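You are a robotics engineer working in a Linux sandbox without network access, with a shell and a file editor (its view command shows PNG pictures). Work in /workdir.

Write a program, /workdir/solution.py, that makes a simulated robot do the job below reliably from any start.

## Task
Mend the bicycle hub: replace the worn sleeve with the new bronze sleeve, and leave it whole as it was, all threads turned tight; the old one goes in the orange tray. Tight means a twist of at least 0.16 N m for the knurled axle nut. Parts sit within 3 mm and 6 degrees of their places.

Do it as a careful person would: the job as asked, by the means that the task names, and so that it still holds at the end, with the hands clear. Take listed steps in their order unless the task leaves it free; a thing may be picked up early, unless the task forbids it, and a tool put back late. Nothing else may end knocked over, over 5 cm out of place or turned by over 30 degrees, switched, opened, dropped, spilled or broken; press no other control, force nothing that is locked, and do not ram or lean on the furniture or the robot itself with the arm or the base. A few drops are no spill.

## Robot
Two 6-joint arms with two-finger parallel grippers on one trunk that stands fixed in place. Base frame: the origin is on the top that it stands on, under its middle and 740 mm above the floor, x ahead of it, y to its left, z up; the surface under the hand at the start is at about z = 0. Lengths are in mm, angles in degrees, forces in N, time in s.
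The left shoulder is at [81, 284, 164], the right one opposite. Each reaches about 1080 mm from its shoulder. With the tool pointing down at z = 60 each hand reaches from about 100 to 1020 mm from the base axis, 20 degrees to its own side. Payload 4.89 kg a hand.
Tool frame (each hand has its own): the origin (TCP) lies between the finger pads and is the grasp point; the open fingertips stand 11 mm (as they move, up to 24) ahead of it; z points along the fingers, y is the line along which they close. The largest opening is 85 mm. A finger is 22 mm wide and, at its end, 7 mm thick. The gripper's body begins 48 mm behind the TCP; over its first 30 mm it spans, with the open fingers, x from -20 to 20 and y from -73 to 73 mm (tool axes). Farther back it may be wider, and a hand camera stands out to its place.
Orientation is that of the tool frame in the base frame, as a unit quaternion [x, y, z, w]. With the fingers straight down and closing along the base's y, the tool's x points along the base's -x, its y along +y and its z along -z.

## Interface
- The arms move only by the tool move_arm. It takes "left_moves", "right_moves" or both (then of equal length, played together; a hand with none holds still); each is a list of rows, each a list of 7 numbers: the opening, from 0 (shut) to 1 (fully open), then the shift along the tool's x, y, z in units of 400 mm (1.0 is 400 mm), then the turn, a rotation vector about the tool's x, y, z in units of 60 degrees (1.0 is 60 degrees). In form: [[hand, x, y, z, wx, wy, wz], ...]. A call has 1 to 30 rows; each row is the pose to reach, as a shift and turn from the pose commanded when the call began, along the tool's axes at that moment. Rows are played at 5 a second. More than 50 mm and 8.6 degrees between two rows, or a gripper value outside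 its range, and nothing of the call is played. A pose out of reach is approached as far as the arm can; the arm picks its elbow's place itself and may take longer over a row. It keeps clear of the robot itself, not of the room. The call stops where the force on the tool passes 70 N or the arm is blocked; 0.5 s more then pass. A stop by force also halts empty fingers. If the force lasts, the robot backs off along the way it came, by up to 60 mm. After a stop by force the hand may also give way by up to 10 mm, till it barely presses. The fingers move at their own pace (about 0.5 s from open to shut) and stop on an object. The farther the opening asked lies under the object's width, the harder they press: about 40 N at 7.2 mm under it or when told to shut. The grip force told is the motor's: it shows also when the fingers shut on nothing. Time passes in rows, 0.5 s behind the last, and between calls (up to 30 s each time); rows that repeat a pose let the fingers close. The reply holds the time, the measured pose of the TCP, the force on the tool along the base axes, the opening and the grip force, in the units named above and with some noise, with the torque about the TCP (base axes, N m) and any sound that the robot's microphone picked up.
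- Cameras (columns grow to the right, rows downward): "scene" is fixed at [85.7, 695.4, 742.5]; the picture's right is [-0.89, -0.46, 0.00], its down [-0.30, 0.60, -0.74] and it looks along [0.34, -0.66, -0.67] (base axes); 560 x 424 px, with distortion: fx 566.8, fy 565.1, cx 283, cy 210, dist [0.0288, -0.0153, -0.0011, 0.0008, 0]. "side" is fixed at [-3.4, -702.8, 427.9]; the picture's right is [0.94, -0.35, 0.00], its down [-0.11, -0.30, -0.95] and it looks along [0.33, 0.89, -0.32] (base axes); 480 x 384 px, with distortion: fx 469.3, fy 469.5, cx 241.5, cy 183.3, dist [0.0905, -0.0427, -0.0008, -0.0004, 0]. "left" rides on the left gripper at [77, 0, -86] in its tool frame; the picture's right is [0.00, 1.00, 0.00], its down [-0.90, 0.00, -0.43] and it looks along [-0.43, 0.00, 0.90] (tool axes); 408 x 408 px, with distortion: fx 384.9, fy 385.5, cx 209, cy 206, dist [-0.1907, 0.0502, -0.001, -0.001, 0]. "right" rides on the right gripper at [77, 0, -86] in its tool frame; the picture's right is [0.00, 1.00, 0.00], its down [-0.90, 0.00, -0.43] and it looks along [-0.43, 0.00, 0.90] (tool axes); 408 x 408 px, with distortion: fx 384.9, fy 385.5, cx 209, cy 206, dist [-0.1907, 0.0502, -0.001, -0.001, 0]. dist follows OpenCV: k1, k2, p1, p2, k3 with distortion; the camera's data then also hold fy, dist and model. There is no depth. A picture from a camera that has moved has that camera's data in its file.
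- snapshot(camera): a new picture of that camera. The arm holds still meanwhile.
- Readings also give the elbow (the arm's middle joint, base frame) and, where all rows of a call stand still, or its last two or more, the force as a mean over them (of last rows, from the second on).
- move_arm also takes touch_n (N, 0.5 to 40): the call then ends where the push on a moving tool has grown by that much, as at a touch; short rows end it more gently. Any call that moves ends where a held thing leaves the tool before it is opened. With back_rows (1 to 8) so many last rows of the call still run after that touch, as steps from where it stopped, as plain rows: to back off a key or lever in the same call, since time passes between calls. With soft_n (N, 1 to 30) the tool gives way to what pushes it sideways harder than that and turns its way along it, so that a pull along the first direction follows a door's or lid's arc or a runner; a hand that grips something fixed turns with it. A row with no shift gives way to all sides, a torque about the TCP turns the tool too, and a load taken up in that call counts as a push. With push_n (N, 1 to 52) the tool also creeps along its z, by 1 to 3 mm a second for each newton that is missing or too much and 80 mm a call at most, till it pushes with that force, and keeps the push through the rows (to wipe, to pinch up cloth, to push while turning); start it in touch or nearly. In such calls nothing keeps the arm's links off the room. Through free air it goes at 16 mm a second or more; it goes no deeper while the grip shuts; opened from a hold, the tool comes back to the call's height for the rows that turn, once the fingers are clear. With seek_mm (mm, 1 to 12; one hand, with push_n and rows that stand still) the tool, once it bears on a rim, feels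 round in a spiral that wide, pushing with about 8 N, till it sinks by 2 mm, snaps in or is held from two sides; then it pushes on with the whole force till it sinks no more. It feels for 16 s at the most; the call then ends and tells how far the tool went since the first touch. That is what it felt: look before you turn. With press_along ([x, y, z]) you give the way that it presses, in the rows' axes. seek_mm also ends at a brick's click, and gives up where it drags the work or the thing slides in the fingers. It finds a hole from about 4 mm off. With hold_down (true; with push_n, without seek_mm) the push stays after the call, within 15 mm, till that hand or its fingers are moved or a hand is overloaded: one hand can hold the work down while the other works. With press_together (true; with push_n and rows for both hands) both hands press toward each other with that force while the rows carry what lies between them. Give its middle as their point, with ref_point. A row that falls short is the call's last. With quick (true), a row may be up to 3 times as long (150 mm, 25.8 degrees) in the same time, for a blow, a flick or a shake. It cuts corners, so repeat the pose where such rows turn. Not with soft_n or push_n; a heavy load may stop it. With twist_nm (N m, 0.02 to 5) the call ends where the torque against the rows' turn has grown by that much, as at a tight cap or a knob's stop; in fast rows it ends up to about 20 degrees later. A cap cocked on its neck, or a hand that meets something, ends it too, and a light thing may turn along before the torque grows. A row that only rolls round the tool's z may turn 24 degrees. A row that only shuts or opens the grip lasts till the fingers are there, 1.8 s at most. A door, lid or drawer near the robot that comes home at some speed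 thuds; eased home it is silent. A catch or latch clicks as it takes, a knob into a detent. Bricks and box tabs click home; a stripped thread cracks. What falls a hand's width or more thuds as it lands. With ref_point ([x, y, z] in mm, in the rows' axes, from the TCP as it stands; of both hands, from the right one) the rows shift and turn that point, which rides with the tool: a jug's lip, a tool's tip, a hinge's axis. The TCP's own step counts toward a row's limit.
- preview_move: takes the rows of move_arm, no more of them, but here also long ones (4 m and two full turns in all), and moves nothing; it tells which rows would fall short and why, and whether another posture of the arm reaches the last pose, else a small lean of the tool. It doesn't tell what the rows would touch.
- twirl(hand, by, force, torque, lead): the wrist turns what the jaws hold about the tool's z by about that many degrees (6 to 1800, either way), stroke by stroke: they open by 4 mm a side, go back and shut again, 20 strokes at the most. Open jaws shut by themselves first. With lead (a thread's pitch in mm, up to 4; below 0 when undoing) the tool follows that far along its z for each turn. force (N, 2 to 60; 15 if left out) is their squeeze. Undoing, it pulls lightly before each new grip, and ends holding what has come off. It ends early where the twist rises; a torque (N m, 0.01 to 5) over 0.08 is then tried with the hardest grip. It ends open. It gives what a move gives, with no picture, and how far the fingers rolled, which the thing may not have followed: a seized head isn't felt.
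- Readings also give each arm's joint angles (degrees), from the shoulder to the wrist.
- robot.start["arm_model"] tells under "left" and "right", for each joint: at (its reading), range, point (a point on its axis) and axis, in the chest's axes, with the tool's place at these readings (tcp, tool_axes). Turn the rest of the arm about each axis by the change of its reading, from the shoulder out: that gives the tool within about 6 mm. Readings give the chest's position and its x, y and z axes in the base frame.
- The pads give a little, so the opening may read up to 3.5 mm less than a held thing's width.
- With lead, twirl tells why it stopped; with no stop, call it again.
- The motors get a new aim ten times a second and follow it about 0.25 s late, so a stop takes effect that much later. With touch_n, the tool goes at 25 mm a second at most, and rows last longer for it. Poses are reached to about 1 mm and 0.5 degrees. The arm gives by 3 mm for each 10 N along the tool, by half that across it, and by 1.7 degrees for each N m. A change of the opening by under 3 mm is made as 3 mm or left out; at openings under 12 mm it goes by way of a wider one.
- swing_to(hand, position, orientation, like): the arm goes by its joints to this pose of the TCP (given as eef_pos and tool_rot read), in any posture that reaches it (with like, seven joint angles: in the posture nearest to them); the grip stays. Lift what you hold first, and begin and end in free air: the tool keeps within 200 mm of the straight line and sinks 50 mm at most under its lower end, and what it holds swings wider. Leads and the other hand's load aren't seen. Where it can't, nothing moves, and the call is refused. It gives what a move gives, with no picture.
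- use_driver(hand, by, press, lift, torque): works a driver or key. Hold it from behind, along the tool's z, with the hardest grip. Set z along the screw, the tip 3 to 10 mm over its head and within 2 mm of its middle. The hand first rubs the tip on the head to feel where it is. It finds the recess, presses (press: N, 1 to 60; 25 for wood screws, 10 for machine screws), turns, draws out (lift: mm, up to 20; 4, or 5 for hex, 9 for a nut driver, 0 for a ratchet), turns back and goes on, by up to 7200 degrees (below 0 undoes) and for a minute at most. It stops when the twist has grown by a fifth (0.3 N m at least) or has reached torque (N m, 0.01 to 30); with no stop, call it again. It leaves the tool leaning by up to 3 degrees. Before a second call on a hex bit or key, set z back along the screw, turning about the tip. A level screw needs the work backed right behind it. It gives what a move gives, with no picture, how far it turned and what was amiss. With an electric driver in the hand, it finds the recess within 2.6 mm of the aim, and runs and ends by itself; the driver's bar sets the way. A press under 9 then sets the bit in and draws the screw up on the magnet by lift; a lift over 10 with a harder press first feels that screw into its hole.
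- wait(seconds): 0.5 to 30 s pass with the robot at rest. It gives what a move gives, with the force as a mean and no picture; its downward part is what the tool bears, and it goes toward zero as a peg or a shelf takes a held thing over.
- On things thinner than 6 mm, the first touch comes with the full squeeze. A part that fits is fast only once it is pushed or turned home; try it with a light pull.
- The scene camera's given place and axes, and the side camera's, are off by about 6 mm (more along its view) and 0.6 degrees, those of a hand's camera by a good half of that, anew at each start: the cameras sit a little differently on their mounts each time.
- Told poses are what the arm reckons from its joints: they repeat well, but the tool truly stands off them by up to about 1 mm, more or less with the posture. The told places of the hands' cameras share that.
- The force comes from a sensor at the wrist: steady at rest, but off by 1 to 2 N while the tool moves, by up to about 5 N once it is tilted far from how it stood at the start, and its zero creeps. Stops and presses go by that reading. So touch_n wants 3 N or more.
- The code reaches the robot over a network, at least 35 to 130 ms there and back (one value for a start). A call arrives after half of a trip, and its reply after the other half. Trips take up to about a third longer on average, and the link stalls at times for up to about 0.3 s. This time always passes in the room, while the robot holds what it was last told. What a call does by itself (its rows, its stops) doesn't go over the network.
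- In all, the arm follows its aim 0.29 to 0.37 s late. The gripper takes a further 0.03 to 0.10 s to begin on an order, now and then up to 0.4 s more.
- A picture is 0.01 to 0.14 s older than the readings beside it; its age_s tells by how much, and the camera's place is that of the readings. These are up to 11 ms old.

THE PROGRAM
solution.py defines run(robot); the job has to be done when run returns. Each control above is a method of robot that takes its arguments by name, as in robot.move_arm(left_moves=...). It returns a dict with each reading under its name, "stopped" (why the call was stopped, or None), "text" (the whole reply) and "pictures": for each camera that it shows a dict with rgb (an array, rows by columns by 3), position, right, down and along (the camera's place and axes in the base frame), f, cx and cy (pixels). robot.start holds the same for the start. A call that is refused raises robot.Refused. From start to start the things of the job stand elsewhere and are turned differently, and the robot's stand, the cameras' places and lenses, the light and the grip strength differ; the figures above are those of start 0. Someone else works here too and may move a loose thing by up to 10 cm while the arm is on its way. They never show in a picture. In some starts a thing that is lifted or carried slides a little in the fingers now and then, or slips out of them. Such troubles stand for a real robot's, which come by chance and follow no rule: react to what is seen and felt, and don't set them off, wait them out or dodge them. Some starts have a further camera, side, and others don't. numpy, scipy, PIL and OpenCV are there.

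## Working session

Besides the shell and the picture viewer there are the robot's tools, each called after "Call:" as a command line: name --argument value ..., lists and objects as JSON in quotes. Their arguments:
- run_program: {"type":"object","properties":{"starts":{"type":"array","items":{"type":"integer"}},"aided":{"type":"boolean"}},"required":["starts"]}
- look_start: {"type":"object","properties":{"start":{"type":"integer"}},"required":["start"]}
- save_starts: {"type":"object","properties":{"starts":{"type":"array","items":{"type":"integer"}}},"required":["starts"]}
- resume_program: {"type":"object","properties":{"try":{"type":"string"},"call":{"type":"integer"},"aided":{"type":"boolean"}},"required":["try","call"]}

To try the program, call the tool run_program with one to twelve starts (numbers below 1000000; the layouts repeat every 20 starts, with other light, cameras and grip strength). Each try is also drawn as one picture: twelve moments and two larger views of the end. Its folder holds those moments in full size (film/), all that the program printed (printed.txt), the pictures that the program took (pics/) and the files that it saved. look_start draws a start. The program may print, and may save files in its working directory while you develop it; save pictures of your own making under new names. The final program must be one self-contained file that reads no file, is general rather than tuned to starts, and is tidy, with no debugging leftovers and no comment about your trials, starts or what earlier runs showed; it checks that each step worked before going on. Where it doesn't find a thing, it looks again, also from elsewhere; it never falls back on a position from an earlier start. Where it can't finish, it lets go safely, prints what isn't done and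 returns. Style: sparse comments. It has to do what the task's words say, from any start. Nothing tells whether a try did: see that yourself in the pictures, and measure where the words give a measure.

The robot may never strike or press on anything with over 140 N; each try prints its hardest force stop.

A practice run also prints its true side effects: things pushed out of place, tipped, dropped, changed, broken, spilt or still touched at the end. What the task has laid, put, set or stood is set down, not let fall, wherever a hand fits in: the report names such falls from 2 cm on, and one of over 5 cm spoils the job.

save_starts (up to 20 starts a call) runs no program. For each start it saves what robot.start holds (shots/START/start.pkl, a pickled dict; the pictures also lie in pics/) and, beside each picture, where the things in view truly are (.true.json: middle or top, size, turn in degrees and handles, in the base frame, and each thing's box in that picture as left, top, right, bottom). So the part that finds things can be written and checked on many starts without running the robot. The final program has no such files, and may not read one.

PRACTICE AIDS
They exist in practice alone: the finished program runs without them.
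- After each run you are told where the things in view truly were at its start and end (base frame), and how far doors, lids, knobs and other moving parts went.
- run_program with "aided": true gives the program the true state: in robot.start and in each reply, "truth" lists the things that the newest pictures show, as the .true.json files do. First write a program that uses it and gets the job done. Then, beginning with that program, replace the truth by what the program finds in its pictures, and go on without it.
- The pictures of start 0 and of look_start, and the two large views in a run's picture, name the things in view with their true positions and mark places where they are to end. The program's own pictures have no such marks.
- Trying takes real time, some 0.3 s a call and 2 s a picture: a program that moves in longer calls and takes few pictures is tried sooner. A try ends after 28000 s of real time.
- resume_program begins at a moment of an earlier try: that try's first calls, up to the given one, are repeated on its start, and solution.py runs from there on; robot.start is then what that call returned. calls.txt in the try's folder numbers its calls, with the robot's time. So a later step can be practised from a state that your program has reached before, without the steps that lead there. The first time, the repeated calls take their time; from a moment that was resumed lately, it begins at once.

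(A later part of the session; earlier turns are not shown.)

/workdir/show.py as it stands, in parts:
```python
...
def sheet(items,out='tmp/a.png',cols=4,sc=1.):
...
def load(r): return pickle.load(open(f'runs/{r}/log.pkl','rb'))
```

View /workdir/tmp/a.png

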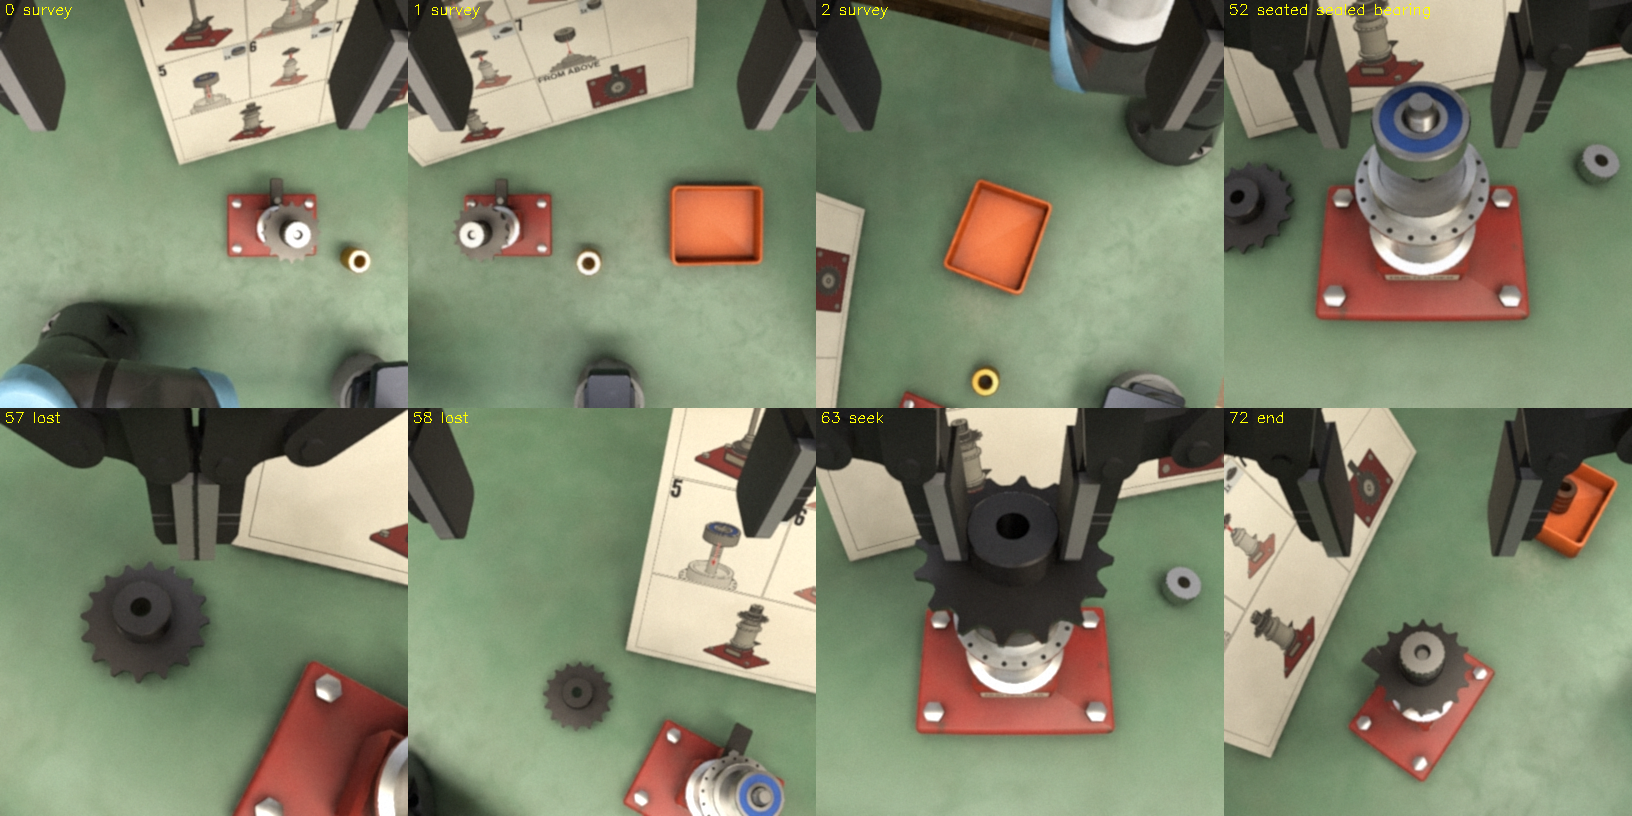

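```bash
cd /workdir && ls && cat base.py && cat exp6.py && cat show.py
```

```text
__pycache__
base.py
exp1.py
exp2.py
exp3.py
exp4.py
exp5.py
exp6.py
mont.py
pics
runs
shots
show.py
solution.py
start0
tmp
import numpy as np, cv2, pickle, re
from scipy.spatial.transform import Rotation as Rot

DOWN = Rot.from_quat([0, 1, 0, 0])
CAM = np.array([77., 0, -86])

def down(yaw=0., pitch=0.):
    return Rot.from_euler('z', yaw, degrees=True) * Rot.from_euler('y', -pitch, degrees=True) * DOWN

class Arm:
    def __init__(self, robot, side):
        self.robot, self.side = robot, side
        self.take(robot.start)
        self.grip = 1.0 if robot.start[side + '_grip_force'] < 5 else 0.
        self.sync()
    def sync(self):
        self.cp, self.cR = self.p.copy(), self.R
    def take(self, r):
        s = self.side
        self.r = r
        self.p = np.array(r[s + '_eef_pos'], float)
        self.R = Rot.from_quat(r[s + '_tool_rot'])
        self.f = np.array(r[s + '_force'], float)
        self.tq = np.array(r[s + '_ft_torque'], float)
        self.w = r[s + '_gripper_width']
        self.q = r[s + '_joint angles']
        return r
    def rows(self, rows, **kw):
        r = self.take(self.robot.move_arm(**{self.side + '_moves': [[float(x) for x in r] for r in rows]}, **kw))
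        e = np.array(rows[-1], float)
        self.grip = e[0]
        d, w = self.cR.apply(e[1:4] * 400), e[4:] * 60
        k = 1.
        if r['stopped']:
            if np.linalg.norm(w) > 3 * np.linalg.norm(d):
                got = (self.cR.inv() * self.R).as_rotvec(degrees=True) @ w / np.linalg.norm(w)
                k = ((got + 10) % 360 - 10) / np.linalg.norm(w)
            elif np.linalg.norm(d) > 0:
                k = (self.p - self.cp) @ d / (d @ d)
        self.cp = self.cp + d * k
        self.cR = self.cR * Rot.from_rotvec(w * k, degrees=True)
        if 'push_n' in kw: self.cp[2] = self.p[2]
        if 'seek_mm' in kw: self.cp = self.p.copy()
        return r
    def go(self, p=None, R=None, grip=None, step=40., ang=8., hold=0, **kw):
        if grip is not None: self.grip = grip
        p = self.cp if p is None else np.array(p, float)
        R = self.cR if R is None else R
        while True:
            d = self.cR.inv().apply(p - self.cp)
            w = (self.cR.inv() * R).as_rotvec(degrees=True)
            n = max(1, int(np.ceil(max(np.linalg.norm(d) / step, np.linalg.norm(w) / ang))))
            m = min(n, 30 - hold)
            rows = [[self.grip, *(d * k / n / 400), *(w * k / n / 60)] for k in range(1, m + 1)]
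            r = self.rows(rows + rows[-1:] * hold, **kw)
            if m == n or r['stopped']: return r
    def roll(self, deg, dz=0., step=23.5, **kw):
        n = max(1, int(np.ceil(abs(deg) / step)))
        return self.rows([[self.grip, 0, 0, dz * k / n / 400, 0, 0, deg * k / n / 60] for k in range(1, n + 1)], **kw)
    def snap(self, cam=None):
        cam = cam or self.side
        return self.robot.snapshot(camera=cam)['pictures'][cam]
    def look(self, target, dist, yaw, pitch):
        R = down(yaw, pitch)
        along = R.apply([-0.432, 0, 0.902])
        p = np.array(target, float) - along * dist - R.apply(CAM)
        return self.go(p, R)
    def say(self, tag=''):
        r = self.r
        print(tag, 't', r['t'], 'p', self.p, 'err', np.round(self.p - self.cp, 1), np.round((self.R * self.cR.inv()).as_rotvec(degrees=True), 1), 'q6', self.q[-1], 'f', self.f, 'tq', self.tq, 'w', self.w, 'gf', r[self.side + '_grip_force'], extra(r))

def extra(r):
    return [l[:90] for l in r['text'].split('\n') if not re.match(r'(t:|left_|right_|chest|left joints|right joints)', l)]

def truth(robot, cam='left', only=None):
    r = robot.snapshot(camera=cam)
    for t in r.get('truth', []):
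        if t['name'] not in ('hub leaflet', 'orange tray') and (only is None or only in t['name']): print('    T', t['name'], t.get('centre'), t.get('size'), t.get('yaw'), t.get('tilt'), t.get('foot_top_z'))
    return {t['name']: t for t in r.get('truth', [])}
AXLE = 149.
PARTS = {  # width, seat, height, tcp above foot
    'knurled axle nut': (27, 140, 15, 26), 'sprocket': (29, 119, 20, 30), 'sealed bearing': (31, 107, 12, 28),
    'hub shell': (42, 42, 68, 80.5), 'worn sleeve': (33, 54, 36, 49.5), 'bronze sleeve': (33, 54, 36, 49.5)}
LOG = []
def run(robot):
    import sys, traceback
    out = sys.stdout; sys.stdout = open('log.txt', 'w')
    try: job(robot)
    except Exception as e: traceback.print_exc(file=sys.stdout); print(repr(e)[:200], file=out)
    finally: pickle.dump(LOG, open('log.pkl', 'wb')); sys.stdout.close(); sys.stdout = out

def job(robot):
    L = Arm(robot, 'left'); Rr = Arm(robot, 'right')
    T = {t['name']: t for t in robot.start['truth']}
    def shot(tag, only=None):
        r = robot.snapshot(camera='left')
        LOG.append(dict(tag=tag, pic=r['pictures']['left'], p=L.p, quat=L.R.as_quat(), w=L.w, truth=r['truth']))
        for t in r['truth']:
            T[t['name']] = t
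            if t['name'] == only: print('   T', tag, t['centre'], 'tilt', t['tilt'], 'rel', np.round(L.R.inv().apply(np.array(t['centre']) - L.p), 1))
        return {t['name']: t for t in r['truth']}
    Rr.go([*Rr.cp[:2], 420]); Rr.go([480, -450, 420], down(-30)); Rr.go([400, -780, 420], down(-60)); Rr.go([102, -915, 420], down(-100)); Rr.say('park')
    L.go([*L.cp[:2], 430])
    for t, yw, pt in (((290, 250, 0), 0, -25.6), ((290, 0, 0), 0, -25.6), ((250, -220, 0), -70, -8)):
        L.look(t, 560, yw, pt); L.say('survey'); shot('survey')
    h = np.array(T['hub shell']['centre'][:2])
    L.go([*h, 330], down(0), grip=1)
    for z, yaws in ((300, (0, 85)), (200, (85, 0, -90, -180)), (300, (-180, -90))):
        for y in yaws:
            L.go([*h, z], L.cR); L.roll((Rot.inv(L.cR) * down(y)).as_rotvec(degrees=True)[2]); shot('calib')
    L.roll((Rot.inv(L.cR) * down(0)).as_rotvec(degrees=True)[2])
    def pos(n): return np.array(T[n].get('centre', T[n].get('top'))[:2])
    lf = T['hub leaflet']; a = np.radians(lf['yaw'] + 90); ex = np.array([np.cos(a), np.sin(a)])
    used = []
    def spot():
        best = None
        for x in range(140, 520, 10):
            for y in range(-330, 480, 10):
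                q = np.array([x, y], float)
                c = min(np.linalg.norm(q - h) - 70, (np.array(lf['centre'][:2]) - q) @ ex - 97, np.linalg.norm(q - pos('orange tray')) - 80, np.linalg.norm(q - pos('bronze sleeve')) - 20,
                        np.linalg.norm(q - [60, 420]) - 210, np.linalg.norm(q - [60, -420]) - 200, np.linalg.norm(q) - 110, *[np.linalg.norm(q - pos(u)) - 25 for u in used])
                s = min(c, 70) * 10 - np.linalg.norm(q - h)
                if best is None or s > best[0]: best = (s, q, c)
        print('spot', best)
        return best[1]
    def yaw_for(q, name):
        obs = [(h, 70, 1), (np.zeros(2), 70, 1)] + [(pos(u), 35, u == 'hub shell') for u in used + ['bronze sleeve'] if u != name] + [(pos('orange tray'), 75, 0)]
        def sc(y):
            R = down(y); cx, cy = R.apply([1, 0, 0])[:2], R.apply([0, 1, 0])[:2]
            v = [np.linalg.norm(q + cy * s * 40 - o) - r for o, r, t in obs for s in (1, -1)] + [np.linalg.norm(q + cx * 85 - o) - r + 10 for o, r, t in obs if t]
            v += [(np.array(lf['centre'][:2]) - p) @ ex - 97 for p in (q + cy * 40, q - cy * 40, q + cx * 50)]
            return min(min(v), 35) - abs(y + 20) * .02
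        for y in sorted(range(-180, 91, 15), key=sc, reverse=True):
            w = (L.cR.inv() * down(y)).as_rotvec(degrees=True) / 60
            t = robot.preview_move(left_moves=[[.5, *map(float, L.cR.inv().apply(np.array([*q, z]) - L.cp) / 400), *map(float, w)] for z in (250, 28)])
            if 'short' not in t['text']: return y
            print('UNREACHABLE', q, y, t['text'][:150])
        raise RuntimeError('unreachable')
    def turn(y): 
        cur = (L.cR * DOWN.inv()).as_rotvec(degrees=True)[2]
        cur = (cur + 225) % 360 - 225
        if abs(cur - y) > 1: L.roll(cur - y)
    def over(q, z, y=None):
        L.go([*L.cp[:2], z])
        if y is not None: turn(y)
        L.go([*q, z], step=25)
        if np.linalg.norm(L.p - L.cp) > 1.8 and 'reach' not in L.r['text']: L.say('RESYNC'); L.cp = L.p.copy(); L.go([*q, z])
    def lost(name):
        if L.r['stopped'] or abs(L.w - PARTS[name][0]) > 4:
            L.say('LOST? ' + name); print(L.r['stopped']); shot('lost', name)
            if abs(L.w - PARTS[name][0]) > 4:
                L.go([*L.cp[:2], 300], grip=1); shot('lost', name); r = robot.snapshot(camera='scene')
                for t in r['truth']: T[t['name']] = t
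                print('after loss', T[name])
                return True
    def carry(q, z, y, name):
        for f in (lambda: L.go([*L.cp[:2], z], step=20), lambda: turn(y), lambda: L.go([*q, z], step=25)):
            for k in range(3):
                f()
                if lost(name): return False
                if not L.r['stopped']: break
        return True
    def grab_table(name):
        w, seat, H, g = PARTS[name]
        for k in range(4):
            q = pos(name); y = yaw_for(q, name)
            over(q, 250, y); shot('wide ' + name, name)
            if np.linalg.norm(pos(name) - q) > 5: print('MOVED', name); continue
            q = pos(name)
            if T[name]['tilt'] > 10: raise RuntimeError('tipped ' + str(T[name]))
            z0 = T[name]['foot_top_z'][0]
            L.go([*q, z0 + H + 60], grip=(w + 18) / 85); shot('close ' + name, name)
            if np.linalg.norm(pos(name) - q) > 5: print('MOVED late', name); continue
            L.go([*q, z0 + g + 20]); L.go([*q, z0 + g], step=5, touch_n=8)
            L.go(grip=0); L.say('grip ' + name); shot('grip ' + name, name)
            if abs(L.w - w) < 3: return
            print('MISSED'); L.go(grip=1); over(q, 250); shot('wide ' + name, name)
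        raise RuntimeError('no grip')
    def grab_axle(name):
        w, seat, H, g = PARTS[name]
        over(h, 230, 0); L.go(grip=(w + 16) / 85); shot('stack ' + name, name)
        L.go([*h, seat + g + 20]); L.go([*h, seat + g], step=5, touch_n=8)
        L.go(grip=0); L.say('grip ' + name); shot('ref ' + name, name)
    def stash(name):
        w, seat, H, g = PARTS[name]
        q = pos('orange tray') if name == 'worn sleeve' else spot()
        z0 = 4 if name == 'worn sleeve' else 0
        y = yaw_for(q, name) if not z0 else 0
        while not carry(q, AXLE + g + 15, y, name):
            if np.linalg.norm(pos(name) - h) < 5: grab_axle(name)
            else: grab_table(name)
        shot('held ' + name, name)
        if z0 and np.linalg.norm(pos('orange tray') - q) > 5: print('MOVED tray'); q = pos('orange tray'); over(q, L.cp[2])
        L.go([*q, z0 + g + 20], step=25); lost(name)
        L.go([*q, z0 + g - 8], step=4, touch_n=4); L.say('set ' + name)
        L.go(grip=(w + 16) / 85); shot('set ' + name, name); L.go([*q, 230]); shot('left ' + name, name)
        if not z0: used.append(name)
    def pulls_free():
        z = L.cp[2]; f0 = L.f[2]
        L.go(L.cp + [0, 0, 3], step=1.5, hold=2); L.say('pull')
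        if f0 - L.f[2] < 4: return True
        L.go([*L.cp[:2], z])
    def mount(name):
        w, seat, H, g = PARTS[name]
        while True:
            grab_table(name)
            if carry(h, AXLE + g + 15, 0, name): break
        if name in used: used.remove(name)
        shot('held ' + name, name)
        if 'nut' in name: return
        g = L.p[2] - T[name]['centre'][2] + H / 2
        zt = {'hub shell': 92, 'bronze sleeve': 149}.get(name, AXLE) + g
        L.go([*h, zt + 4], step=10, touch_n=6); L.say('above'); shot('above ' + name, name)
        q = h
        for k in range(5):
            L.go([*q, seat + g - 5], step=3, touch_n=6); L.say('enter')
            if L.p[2] < seat + g + 3.2: break
            print('STUCK', name, 'foot', L.p[2] - g); shot('stuck ' + name, name)
            L.go(hold=2, push_n=8, seek_mm=3); L.say('seek'); print(L.r['stopped']); shot('seek ' + name, name)
            q = L.cp[:2].copy()
        L.go(grip=(w + 16) / 85); shot('seated ' + name, name); L.go([*h, 230]); shot('stack ' + name, name)
    name = 'knurled axle nut'
    grab_axle(name); L.go(grip=40 / 85)
    for k in range(12):
        L.roll(165 + L.q[-1]); L.go(grip=0)
        if k == 0:
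            for j in range(6): L.roll(-1); L.say('loosen')
        L.roll(-330, dz=-1.375)
        if k >= 5 and pulls_free(): break
        L.go(grip=40 / 85)
    print('strokes', k + 1)
    L.go(L.cp + [0, 0, 10], step=5); L.roll(L.q[-1] - L.q[0])
    stash(name)
    for name in ('sprocket', 'sealed bearing', 'hub shell', 'worn sleeve'):
        grab_axle(name); stash(name)
    for name in ('bronze sleeve', 'hub shell', 'sealed bearing', 'sprocket', 'knurled axle nut'):
        mount(name)
    g = L.p[2] - T[name]['centre'][2] + 7.5
    L.roll(L.q[-1] - 165)
    L.go([*h, 154 + g], step=5); L.go([*h, 143 + g], step=1.5, touch_n=4); L.say('nut on')
    L.go(L.cp - [0, 0, 1.2]); L.say('pressed')
    L.roll(330, dz=1.375, twist_nm=0.12); L.say('turn'); shot('nut', name)
    print('free', pulls_free())
    for k in range(9):
        L.go(grip=40 / 85); L.roll(L.q[-1] - 165)
        if k == 0: L.go([*h, 148 + 26 - 1.4])
        L.go(grip=0)
        L.roll(330, dz=1.375, twist_nm=0.09, step=23.5 if k < 5 else 10); L.say('turn')
        if L.r['stopped']: break
    shot('nut', name)
    strip = abs(h[0] - 300) + abs(h[1] - 97) < 3
    for k in range(60):
        L.roll(3); L.say('nudge')
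        if abs(L.tq[2]) > (2 if strip else 0.26) or L.q[-1] < -170: break
    L.go(grip=45 / 85); L.go([*h, 300]); shot('end', name)
import pickle,cv2,numpy as np,sys
def sheet(items,out='tmp/a.png',cols=4,sc=1.):
    ims=[]
    for im,t in items:
        im=np.ascontiguousarray(im)
        if sc!=1: im=cv2.resize(im,None,fx=sc,fy=sc,interpolation=cv2.INTER_CUBIC if sc>1 else cv2.INTER_AREA)
        cv2.putText(im,t,(4,14),0,.5,(0,255,255),1); ims.append(im)
    h=max(i.shape[0] for i in ims); w=max(i.shape[1] for i in ims)
    ims=[cv2.copyMakeBorder(i,0,h-i.shape[0],0,w-i.shape[1],0) for i in ims]
    while len(ims)%cols: ims.append(ims[0]*0)
    cv2.imwrite(out,np.vstack([np.hstack(ims[i:i+cols]) for i in range(0,len(ims),cols)]))
def load(r): return pickle.load(open(f'runs/{r}/log.pkl','rb'))
```

```bash
cd /workdir && ls runs && ls runs/010_start3 && cat runs/010_start3/log.txt | tail -40 && cat shots/0/pics/*left*.true.json | head -80
```

```text
002_start3
003_start3
004_start3
005_start3
006_start3
007_start0
007_start13
008_start0
008_start13
009_start0
009_start13
010_start1
010_start10
010_start11
010_start12
010_start2
010_start3
010_start4
010_start5
010_start6
010_start7
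010_start8
010_start9
calls.txt
film
film.png
log.pkl
log.txt
pics
printed.txt
solution.py
above t 249.4 p [299.5  97.3 204.5] err [-0.5  0.3  1.6] [0.2 0.1 0.2] q6 34.2 f [-0.8  0.5 -1.5] tq [-0.09 -0.09  0.  ] w 34.0 gf 43.7 []
   T above bronze sleeve [300.0, 98.0, 172.0] tilt 0 rel [-0.6  0.6 32.5]
enter t 257.9 p [299.3  97.4 104.3] err [-0.7  0.4  0. ] [0.2 0.  0.2] q6 34.2 f [ 0.1 -0.4 -1.4] tq [-0.16 -0.04 -0.01] w 34.0 gf 43.7 ['stopped in row 5 (left hand): the force on the tool changed by as much as was asked; the c']
   T seated bronze sleeve [300.0, 98.0, 72.0] tilt 3 rel [-1.2 -0.4 32.1]
   T stack bronze sleeve [300.0, 98.0, 72.0] tilt 3 rel [ -0.8   0.5 157.6]
UNREACHABLE [264. 400.] -15 left hand would fall short: row 2 (row 2: the arm would meet the robot's body; short by 39.0 mm and 0.0 degrees; no clear posture reaches the last pos
UNREACHABLE [264. 400.] -30 left hand would fall short: row 2 (row 2: the arm would meet the robot's body; short by 68.0 mm and 0.0 degrees; no clear posture reaches the last pos
UNREACHABLE [264. 400.] 0 left hand would fall short: row 2 (row 2: the arm would meet the robot's body; short by 62.0 mm and 0.0 degrees; no clear posture reaches the last pos
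UNREACHABLE [264. 400.] -45 left hand would fall short: row 2 (row 2: the arm would meet the robot's body; short by 85.0 mm and 0.0 degrees; no clear posture reaches the last pos
UNREACHABLE [264. 400.] 15 left hand would fall short: row 2 (row 2: the arm would meet the robot's body; short by 99.0 mm and 0.0 degrees; no clear posture reaches the last pos
UNREACHABLE [264. 400.] -60 left hand would fall short: row 2 (row 2: the arm would meet the robot's body; short by 83.0 mm and 0.0 degrees; no clear posture reaches the last pos
UNREACHABLE [264. 400.] 30 left hand would fall short: row 2 (row 2: the arm would meet the robot's body; short by 105.0 mm and 0.0 degrees; no clear posture reaches the last po
UNREACHABLE [264. 400.] -75 left hand would fall short: row 2 (row 2: the arm would meet the robot's body; short by 74.0 mm and 0.0 degrees; no clear posture reaches the last pos
UNREACHABLE [264. 400.] 45 left hand would fall short: row 2 (row 2: the arm would meet the robot's body; short by 105.0 mm and 0.0 degrees; no clear posture reaches the last po
UNREACHABLE [264. 400.] -90 left hand would fall short: row 2 (row 2: the arm would meet the robot's body; short by 39.0 mm and 0.0 degrees; no clear posture reaches the last pos
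UNREACHABLE [264. 400.] 60 left hand would fall short: row 2 (row 2: the arm would meet the robot's body; short by 96.0 mm and 0.0 degrees; no clear posture reaches the last pos
UNREACHABLE [264. 400.] -105 left hand would fall short: row 2 (row 2: the arm would meet the robot's body; short by 39.0 mm and 0.0 degrees; no clear posture reaches the last pos
UNREACHABLE [264. 400.] 75 left hand would fall short: row 2 (row 2: the arm would meet the robot's body; short by 39.0 mm and 0.0 degrees; no clear posture reaches the last pos
UNREACHABLE [264. 400.] -120 left hand would fall short: row 2 (row 2: the arm would meet the robot's body; short by 39.0 mm and 0.0 degrees; no clear posture reaches the last pos
UNREACHABLE [264. 400.] 90 left hand would fall short: row 2 (row 2: the arm would meet the robot's body; short by 39.0 mm and 0.0 degrees; no clear posture reaches the last pos
UNREACHABLE [264. 400.] -135 left hand would fall short: row 2 (row 2: the arm would meet the robot's body; short by 39.0 mm and 0.0 degrees; no clear posture reaches the last pos
UNREACHABLE [264. 400.] -150 left hand would fall short: row 1, 2 (row 1: joint 6 at its end (1 is at the shoulder); short by 12.0 mm and 6.0 degrees; no clear posture reaches the
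UNREACHABLE [264. 400.] -165 left hand would fall short: row 1, 2 (row 1: joint 6 at its end (1 is at the shoulder); short by 29.0 mm and 15.0 degrees; no clear posture reaches th
UNREACHABLE [264. 400.] -180 left hand would fall short: row 1, 2 (row 1: joint 6 at its end (1 is at the shoulder); short by 44.0 mm and 25.0 degrees; no clear posture reaches th
Traceback (most recent call last):
  File "solution.py", line 88, in run
    try: job(robot)
         ~~~^^^^^^^
  File "solution.py", line 237, in job
    mount(name)
    ~~~~~^^^^^^
  File "solution.py", line 206, in mount
    grab_table(name)
    ~~~~~~~~~~^^^^^^
  File "solution.py", line 166, in grab_table
    q = pos(name); y = yaw_for(q, name)
                       ~~~~~~~^^^^^^^^^
  File "solution.py", line 138, in yaw_for
    raise RuntimeError('unreachable')
RuntimeError: unreachable
{"time_s": 0.0, "things": [{"name": "bronze sleeve", "centre": [200.0, 27.0, 18.0], "size": [33.0, 33.0, 36.0], "yaw": -47.0, "tilt": 0, "foot_top_z": [0.0, 36.0]}, {"name": "hub shell", "centre": [250.0, 147.0, 76.0], "size": [55.0, 55.0, 68.0], "yaw": -90.0, "tilt": 0, "foot_top_z": [42.0, 110.0]}, {"name": "sealed bearing", "centre": [250.0, 147.0, 113.0], "size": [31.0, 31.0, 12.0], "yaw": -90.0, "tilt": 0, "foot_top_z": [107.0, 119.0]}, {"name": "sprocket", "centre": [250.0, 147.0, 129.0], "size": [68.0, 68.0, 20.0], "yaw": -90.0, "tilt": 0, "foot_top_z": [119.0, 139.0]}, {"name": "knurled axle nut", "centre": [250.0, 147.0, 147.0], "size": [27.0, 27.0, 15.0], "yaw": -90.0, "tilt": 0, "foot_top_z": [140.0, 155.0]}, {"name": "orange tray", "top": [250.0, -153.0, 4.0], "size": [114.0, 94.0], "yaw": -90.0}, {"name": "hub leaflet", "centre": [487.0, 104.0, 133.0], "size": [420.0, 193.0, 265.0], "yaw": -74.0, "tilt": 0, "foot_top_z":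 [0.0, 265.0], "box": [-10, 8, 201, 267]}]}
```

```bash
cd /workdir && cat > tmp/v1.py <<'E'
import sys; sys.path.insert(0,'.')
from show import *
items=[]
for r in ('010_start3','010_start6','010_start10'):
    L=load(r)
    print(r,[ (i,e['tag']) for i,e in enumerate(L)][-8:])
    for e in L[-4:]:
        items.append((e['pic']['rgb'][:,:,::-1],r[4:]+' '+e['tag']))
sheet(items,'tmp/a.png',4)
E
python3 tmp/v1.py
```

```text
010_start3 [(37, 'left worn sleeve'), (38, 'wide bronze sleeve'), (39, 'close bronze sleeve'), (40, 'grip bronze sleeve'), (41, 'held bronze sleeve'), (42, 'above bronze sleeve'), (43, 'seated bronze sleeve'), (44, 'stack bronze sleeve')]
010_start6 [(27, 'ref hub shell'), (28, 'lost'), (29, 'lost'), (30, 'stack hub shell'), (31, 'ref hub shell'), (32, 'lost'), (33, 'lost'), (34, 'wide hub shell')]
010_start10 [(72, 'seated sprocket'), (73, 'stack sprocket'), (74, 'wide knurled axle nut'), (75, 'close knurled axle nut'), (76, 'grip knurled axle nut'), (77, 'lost'), (78, 'lost'), (79, 'wide knurled axle nut')]
```

View /workdir/tmp/a.png

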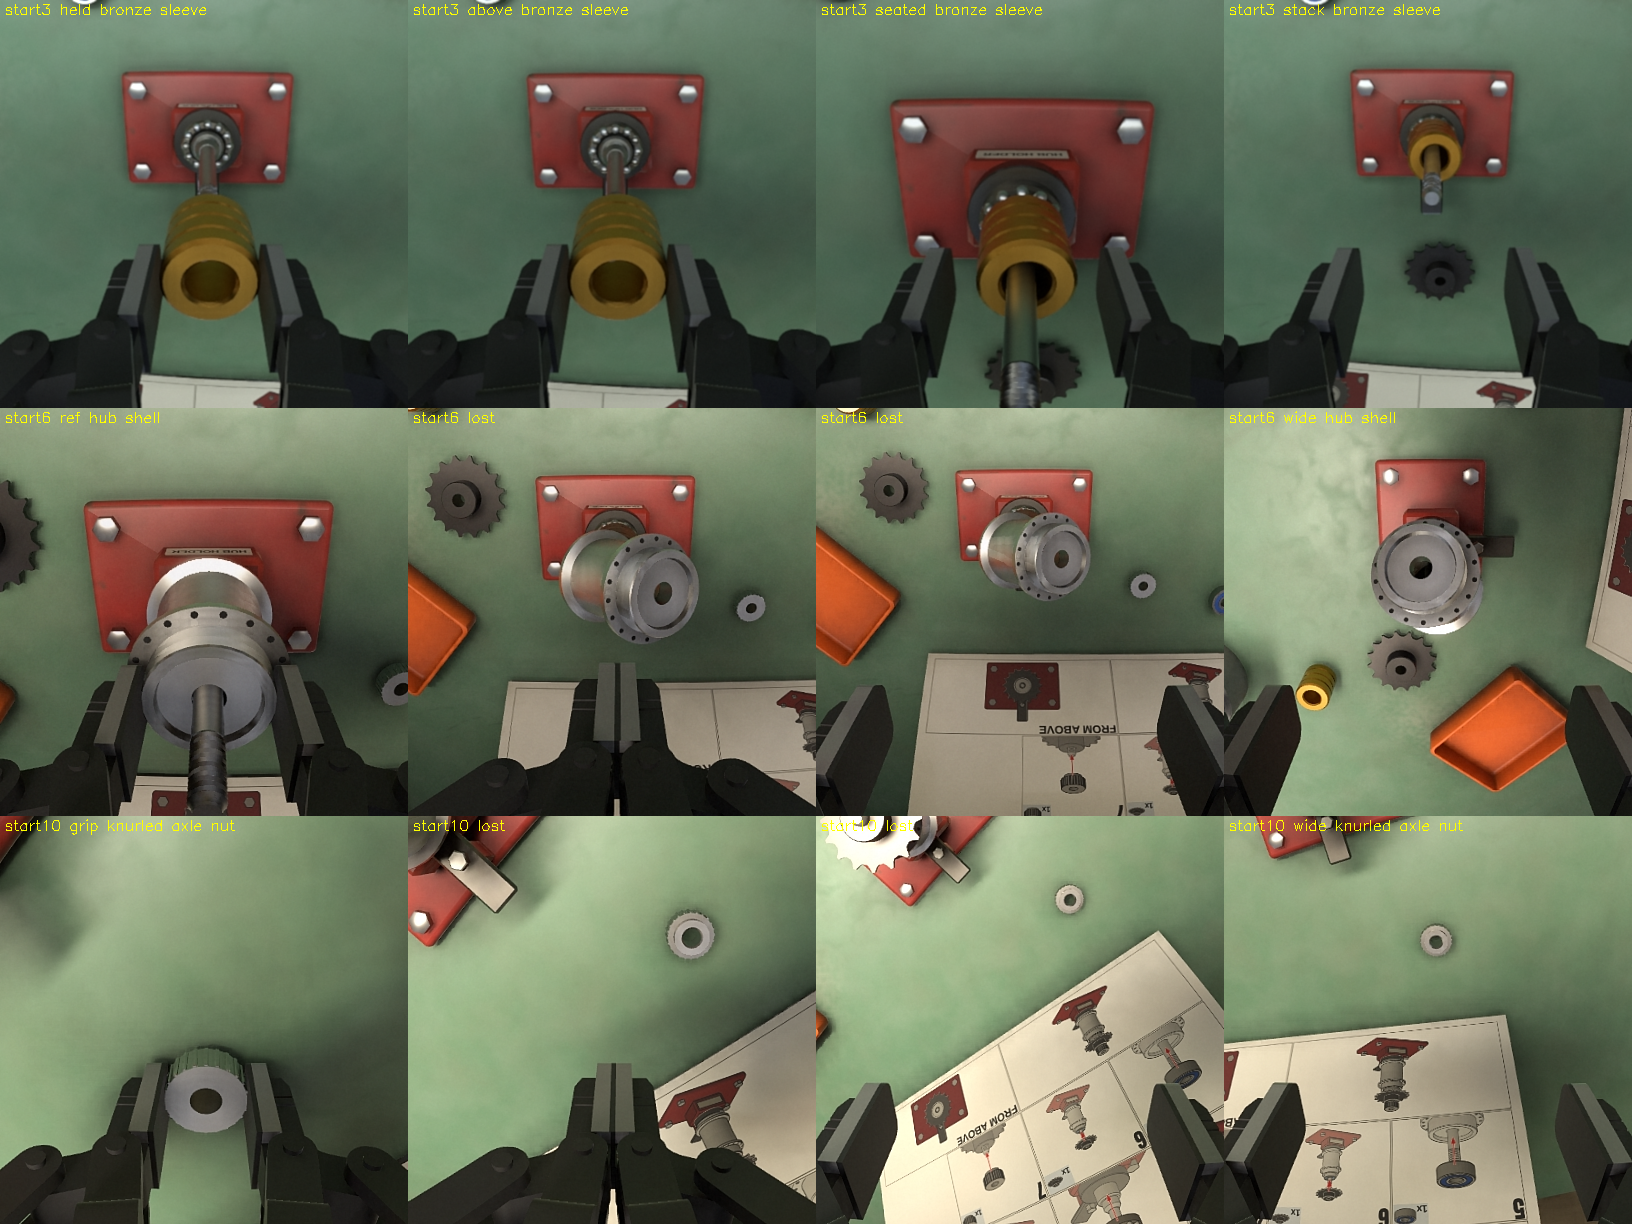

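```bash
cd /workdir && cat > tmp/v2.py <<'E'
import sys; sys.path.insert(0,'.')
from show import *
s=pickle.load(open('shots/0/start.pkl','rb'))
print(s.keys())
import json
for side in ('left','right'):
    print(json.dumps(s['arm_model'][side],default=lambda x:np.round(x,2).tolist())[:1500])
items=[]
for k in (0,5,9,12):
    s=pickle.load(open(f'shots/{k}/start.pkl','rb'))
    items.append((s['pictures']['scene']['rgb'][:,:,::-1],f'{k} scene'))
    print(k,s['chest position'],s['left_eef_pos'],s['right_eef_pos'],s['left_joint angles'],list(s['pictures']))
for r in ('010_start3','010_start6'):
    L=load(r)
    for e in L[:3]: items.append((e['pic']['rgb'][:,:,::-1],r[4:]+' '+e['tag']))
sheet(items[:4],'tmp/a.png',2); sheet(items[4:],'tmp/b.png',3)
E
python3 tmp/v2.py
```

```text
dict_keys(['stopped', 'text', 't', 'left_eef_pos', 'left_tool_rot', 'left_force', 'left_ft_torque', 'left_gripper_width', 'left_grip_force', 'left_joint angles', 'left_elbow', 'right_eef_pos', 'right_tool_rot', 'right_force', 'right_ft_torque', 'right_gripper_width', 'right_grip_force', 'right_joint angles', 'right_elbow', 'chest position', 'chest axes', 'pictures', 'arm_model'])
{"at": [-8.55, -15.61, 0.01, 92.87, 77.27, 90.03, -8.59], "range": [[-170.0, 170.0], [-95.0, 112.0], [0.0, 0.0], [2.0, 164.0], [-66.0, 273.0], [-170.0, 170.0], [-175.0, 175.0]], "point": [[60.0, 420.0, 0.0], [80.5, 283.5, 0.0], [80.5, 283.5, 0.0], [-52.0, 396.1, 409.4], [326.1, 452.9, 495.8], [344.9, 327.3, 495.8], [443.8, 342.3, 395.8]], "axis": [[0.0, 0.0, -1.0], [-0.1487, 0.9889, 0.0], [0.0, 0.0, 0.0], [-0.1487, 0.9889, 0.0], [0.1487, -0.9889, 0.0], [0.9889, 0.1487, 0.0], [0.0001, -0.0006, 1.0]], "slides": [false, false, false, false, false, false, false], "tcp": [443.8, 342.3, 253.7], "tool_axes": [[-1.0, 0.0007, 0.0001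], [0.0007, 1.0, 0.0006], [-0.0001, 0.0006, -1.0]]}
{"at": [25.16, 17.23, 0.0, 66.11, 83.39, 90.0, 25.14], "range": [[-170.0, 170.0], [-95.0, 112.0], [0.0, 0.0], [2.0, 164.0], [-66.0, 273.0], [-170.0, 170.0], [-175.0, 175.0]], "point": [[60.0, -420.0, 0.0], [1.3, -295.1, 0.0], [1.3, -295.1, 0.0], [170.9, -360.1, 406.0], [523.3, -194.6, 451.5], [469.3, -79.6, 451.5], [559.9, -37.1, 351.6]], "axis": [[0.0, 0.0, 1.0], [-0.4252, 0.9051, 0.0], [0.0, 0.0, 0.0], [-0.4252, 0.9051, 0.0], [0.4252, -0.9051, 0.0], [-0.9051, -0.4252, -0.001], [0.0009, 0.0005, -1.0]], "slides": [false, false, false, false, false, false, false], "tcp": [560.1, -37.0, 209.5], "tool_axes": [[-1.0, -0.0004, -0.0009], [-0.0004, 1.0, 0.0005], [0.0009, 0.0005, -1.0]]}
0 [0.0, 0.1, 163.9] [443.8, 342.6, 417.7] [560.1, -36.7, 373.6] [-8.6, -15.6, 0.0, 92.9, 77.3, 90.0, -8.6] ['scene', 'right', 'left', 'side']
5 [-0.0, 0.1, 163.9] [495.7, 262.7, 392.8] [535.9, -167.1, 339.6] [3.0, -6.2, 0.0, 89.1, 82.9, 90.0, 3.0] ['scene', 'right', 'left', 'side']
9 [-0.0, 0.0, 163.9] [583.1, 470.0, 332.6] [379.7, -81.1, 424.1] [-20.2, 2.2, 0.0, 89.8, 92.0, 90.0, -20.2] ['scene', 'right', 'left', 'side']
12 [0.1, 0.1, 164.0] [516.0, 359.8, 381.7] [469.7, -65.7, 426.5] [-9.4, -6.8, 0.0, 91.2, 84.5, 90.0, -9.4] ['scene', 'right', 'left', 'side']
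```

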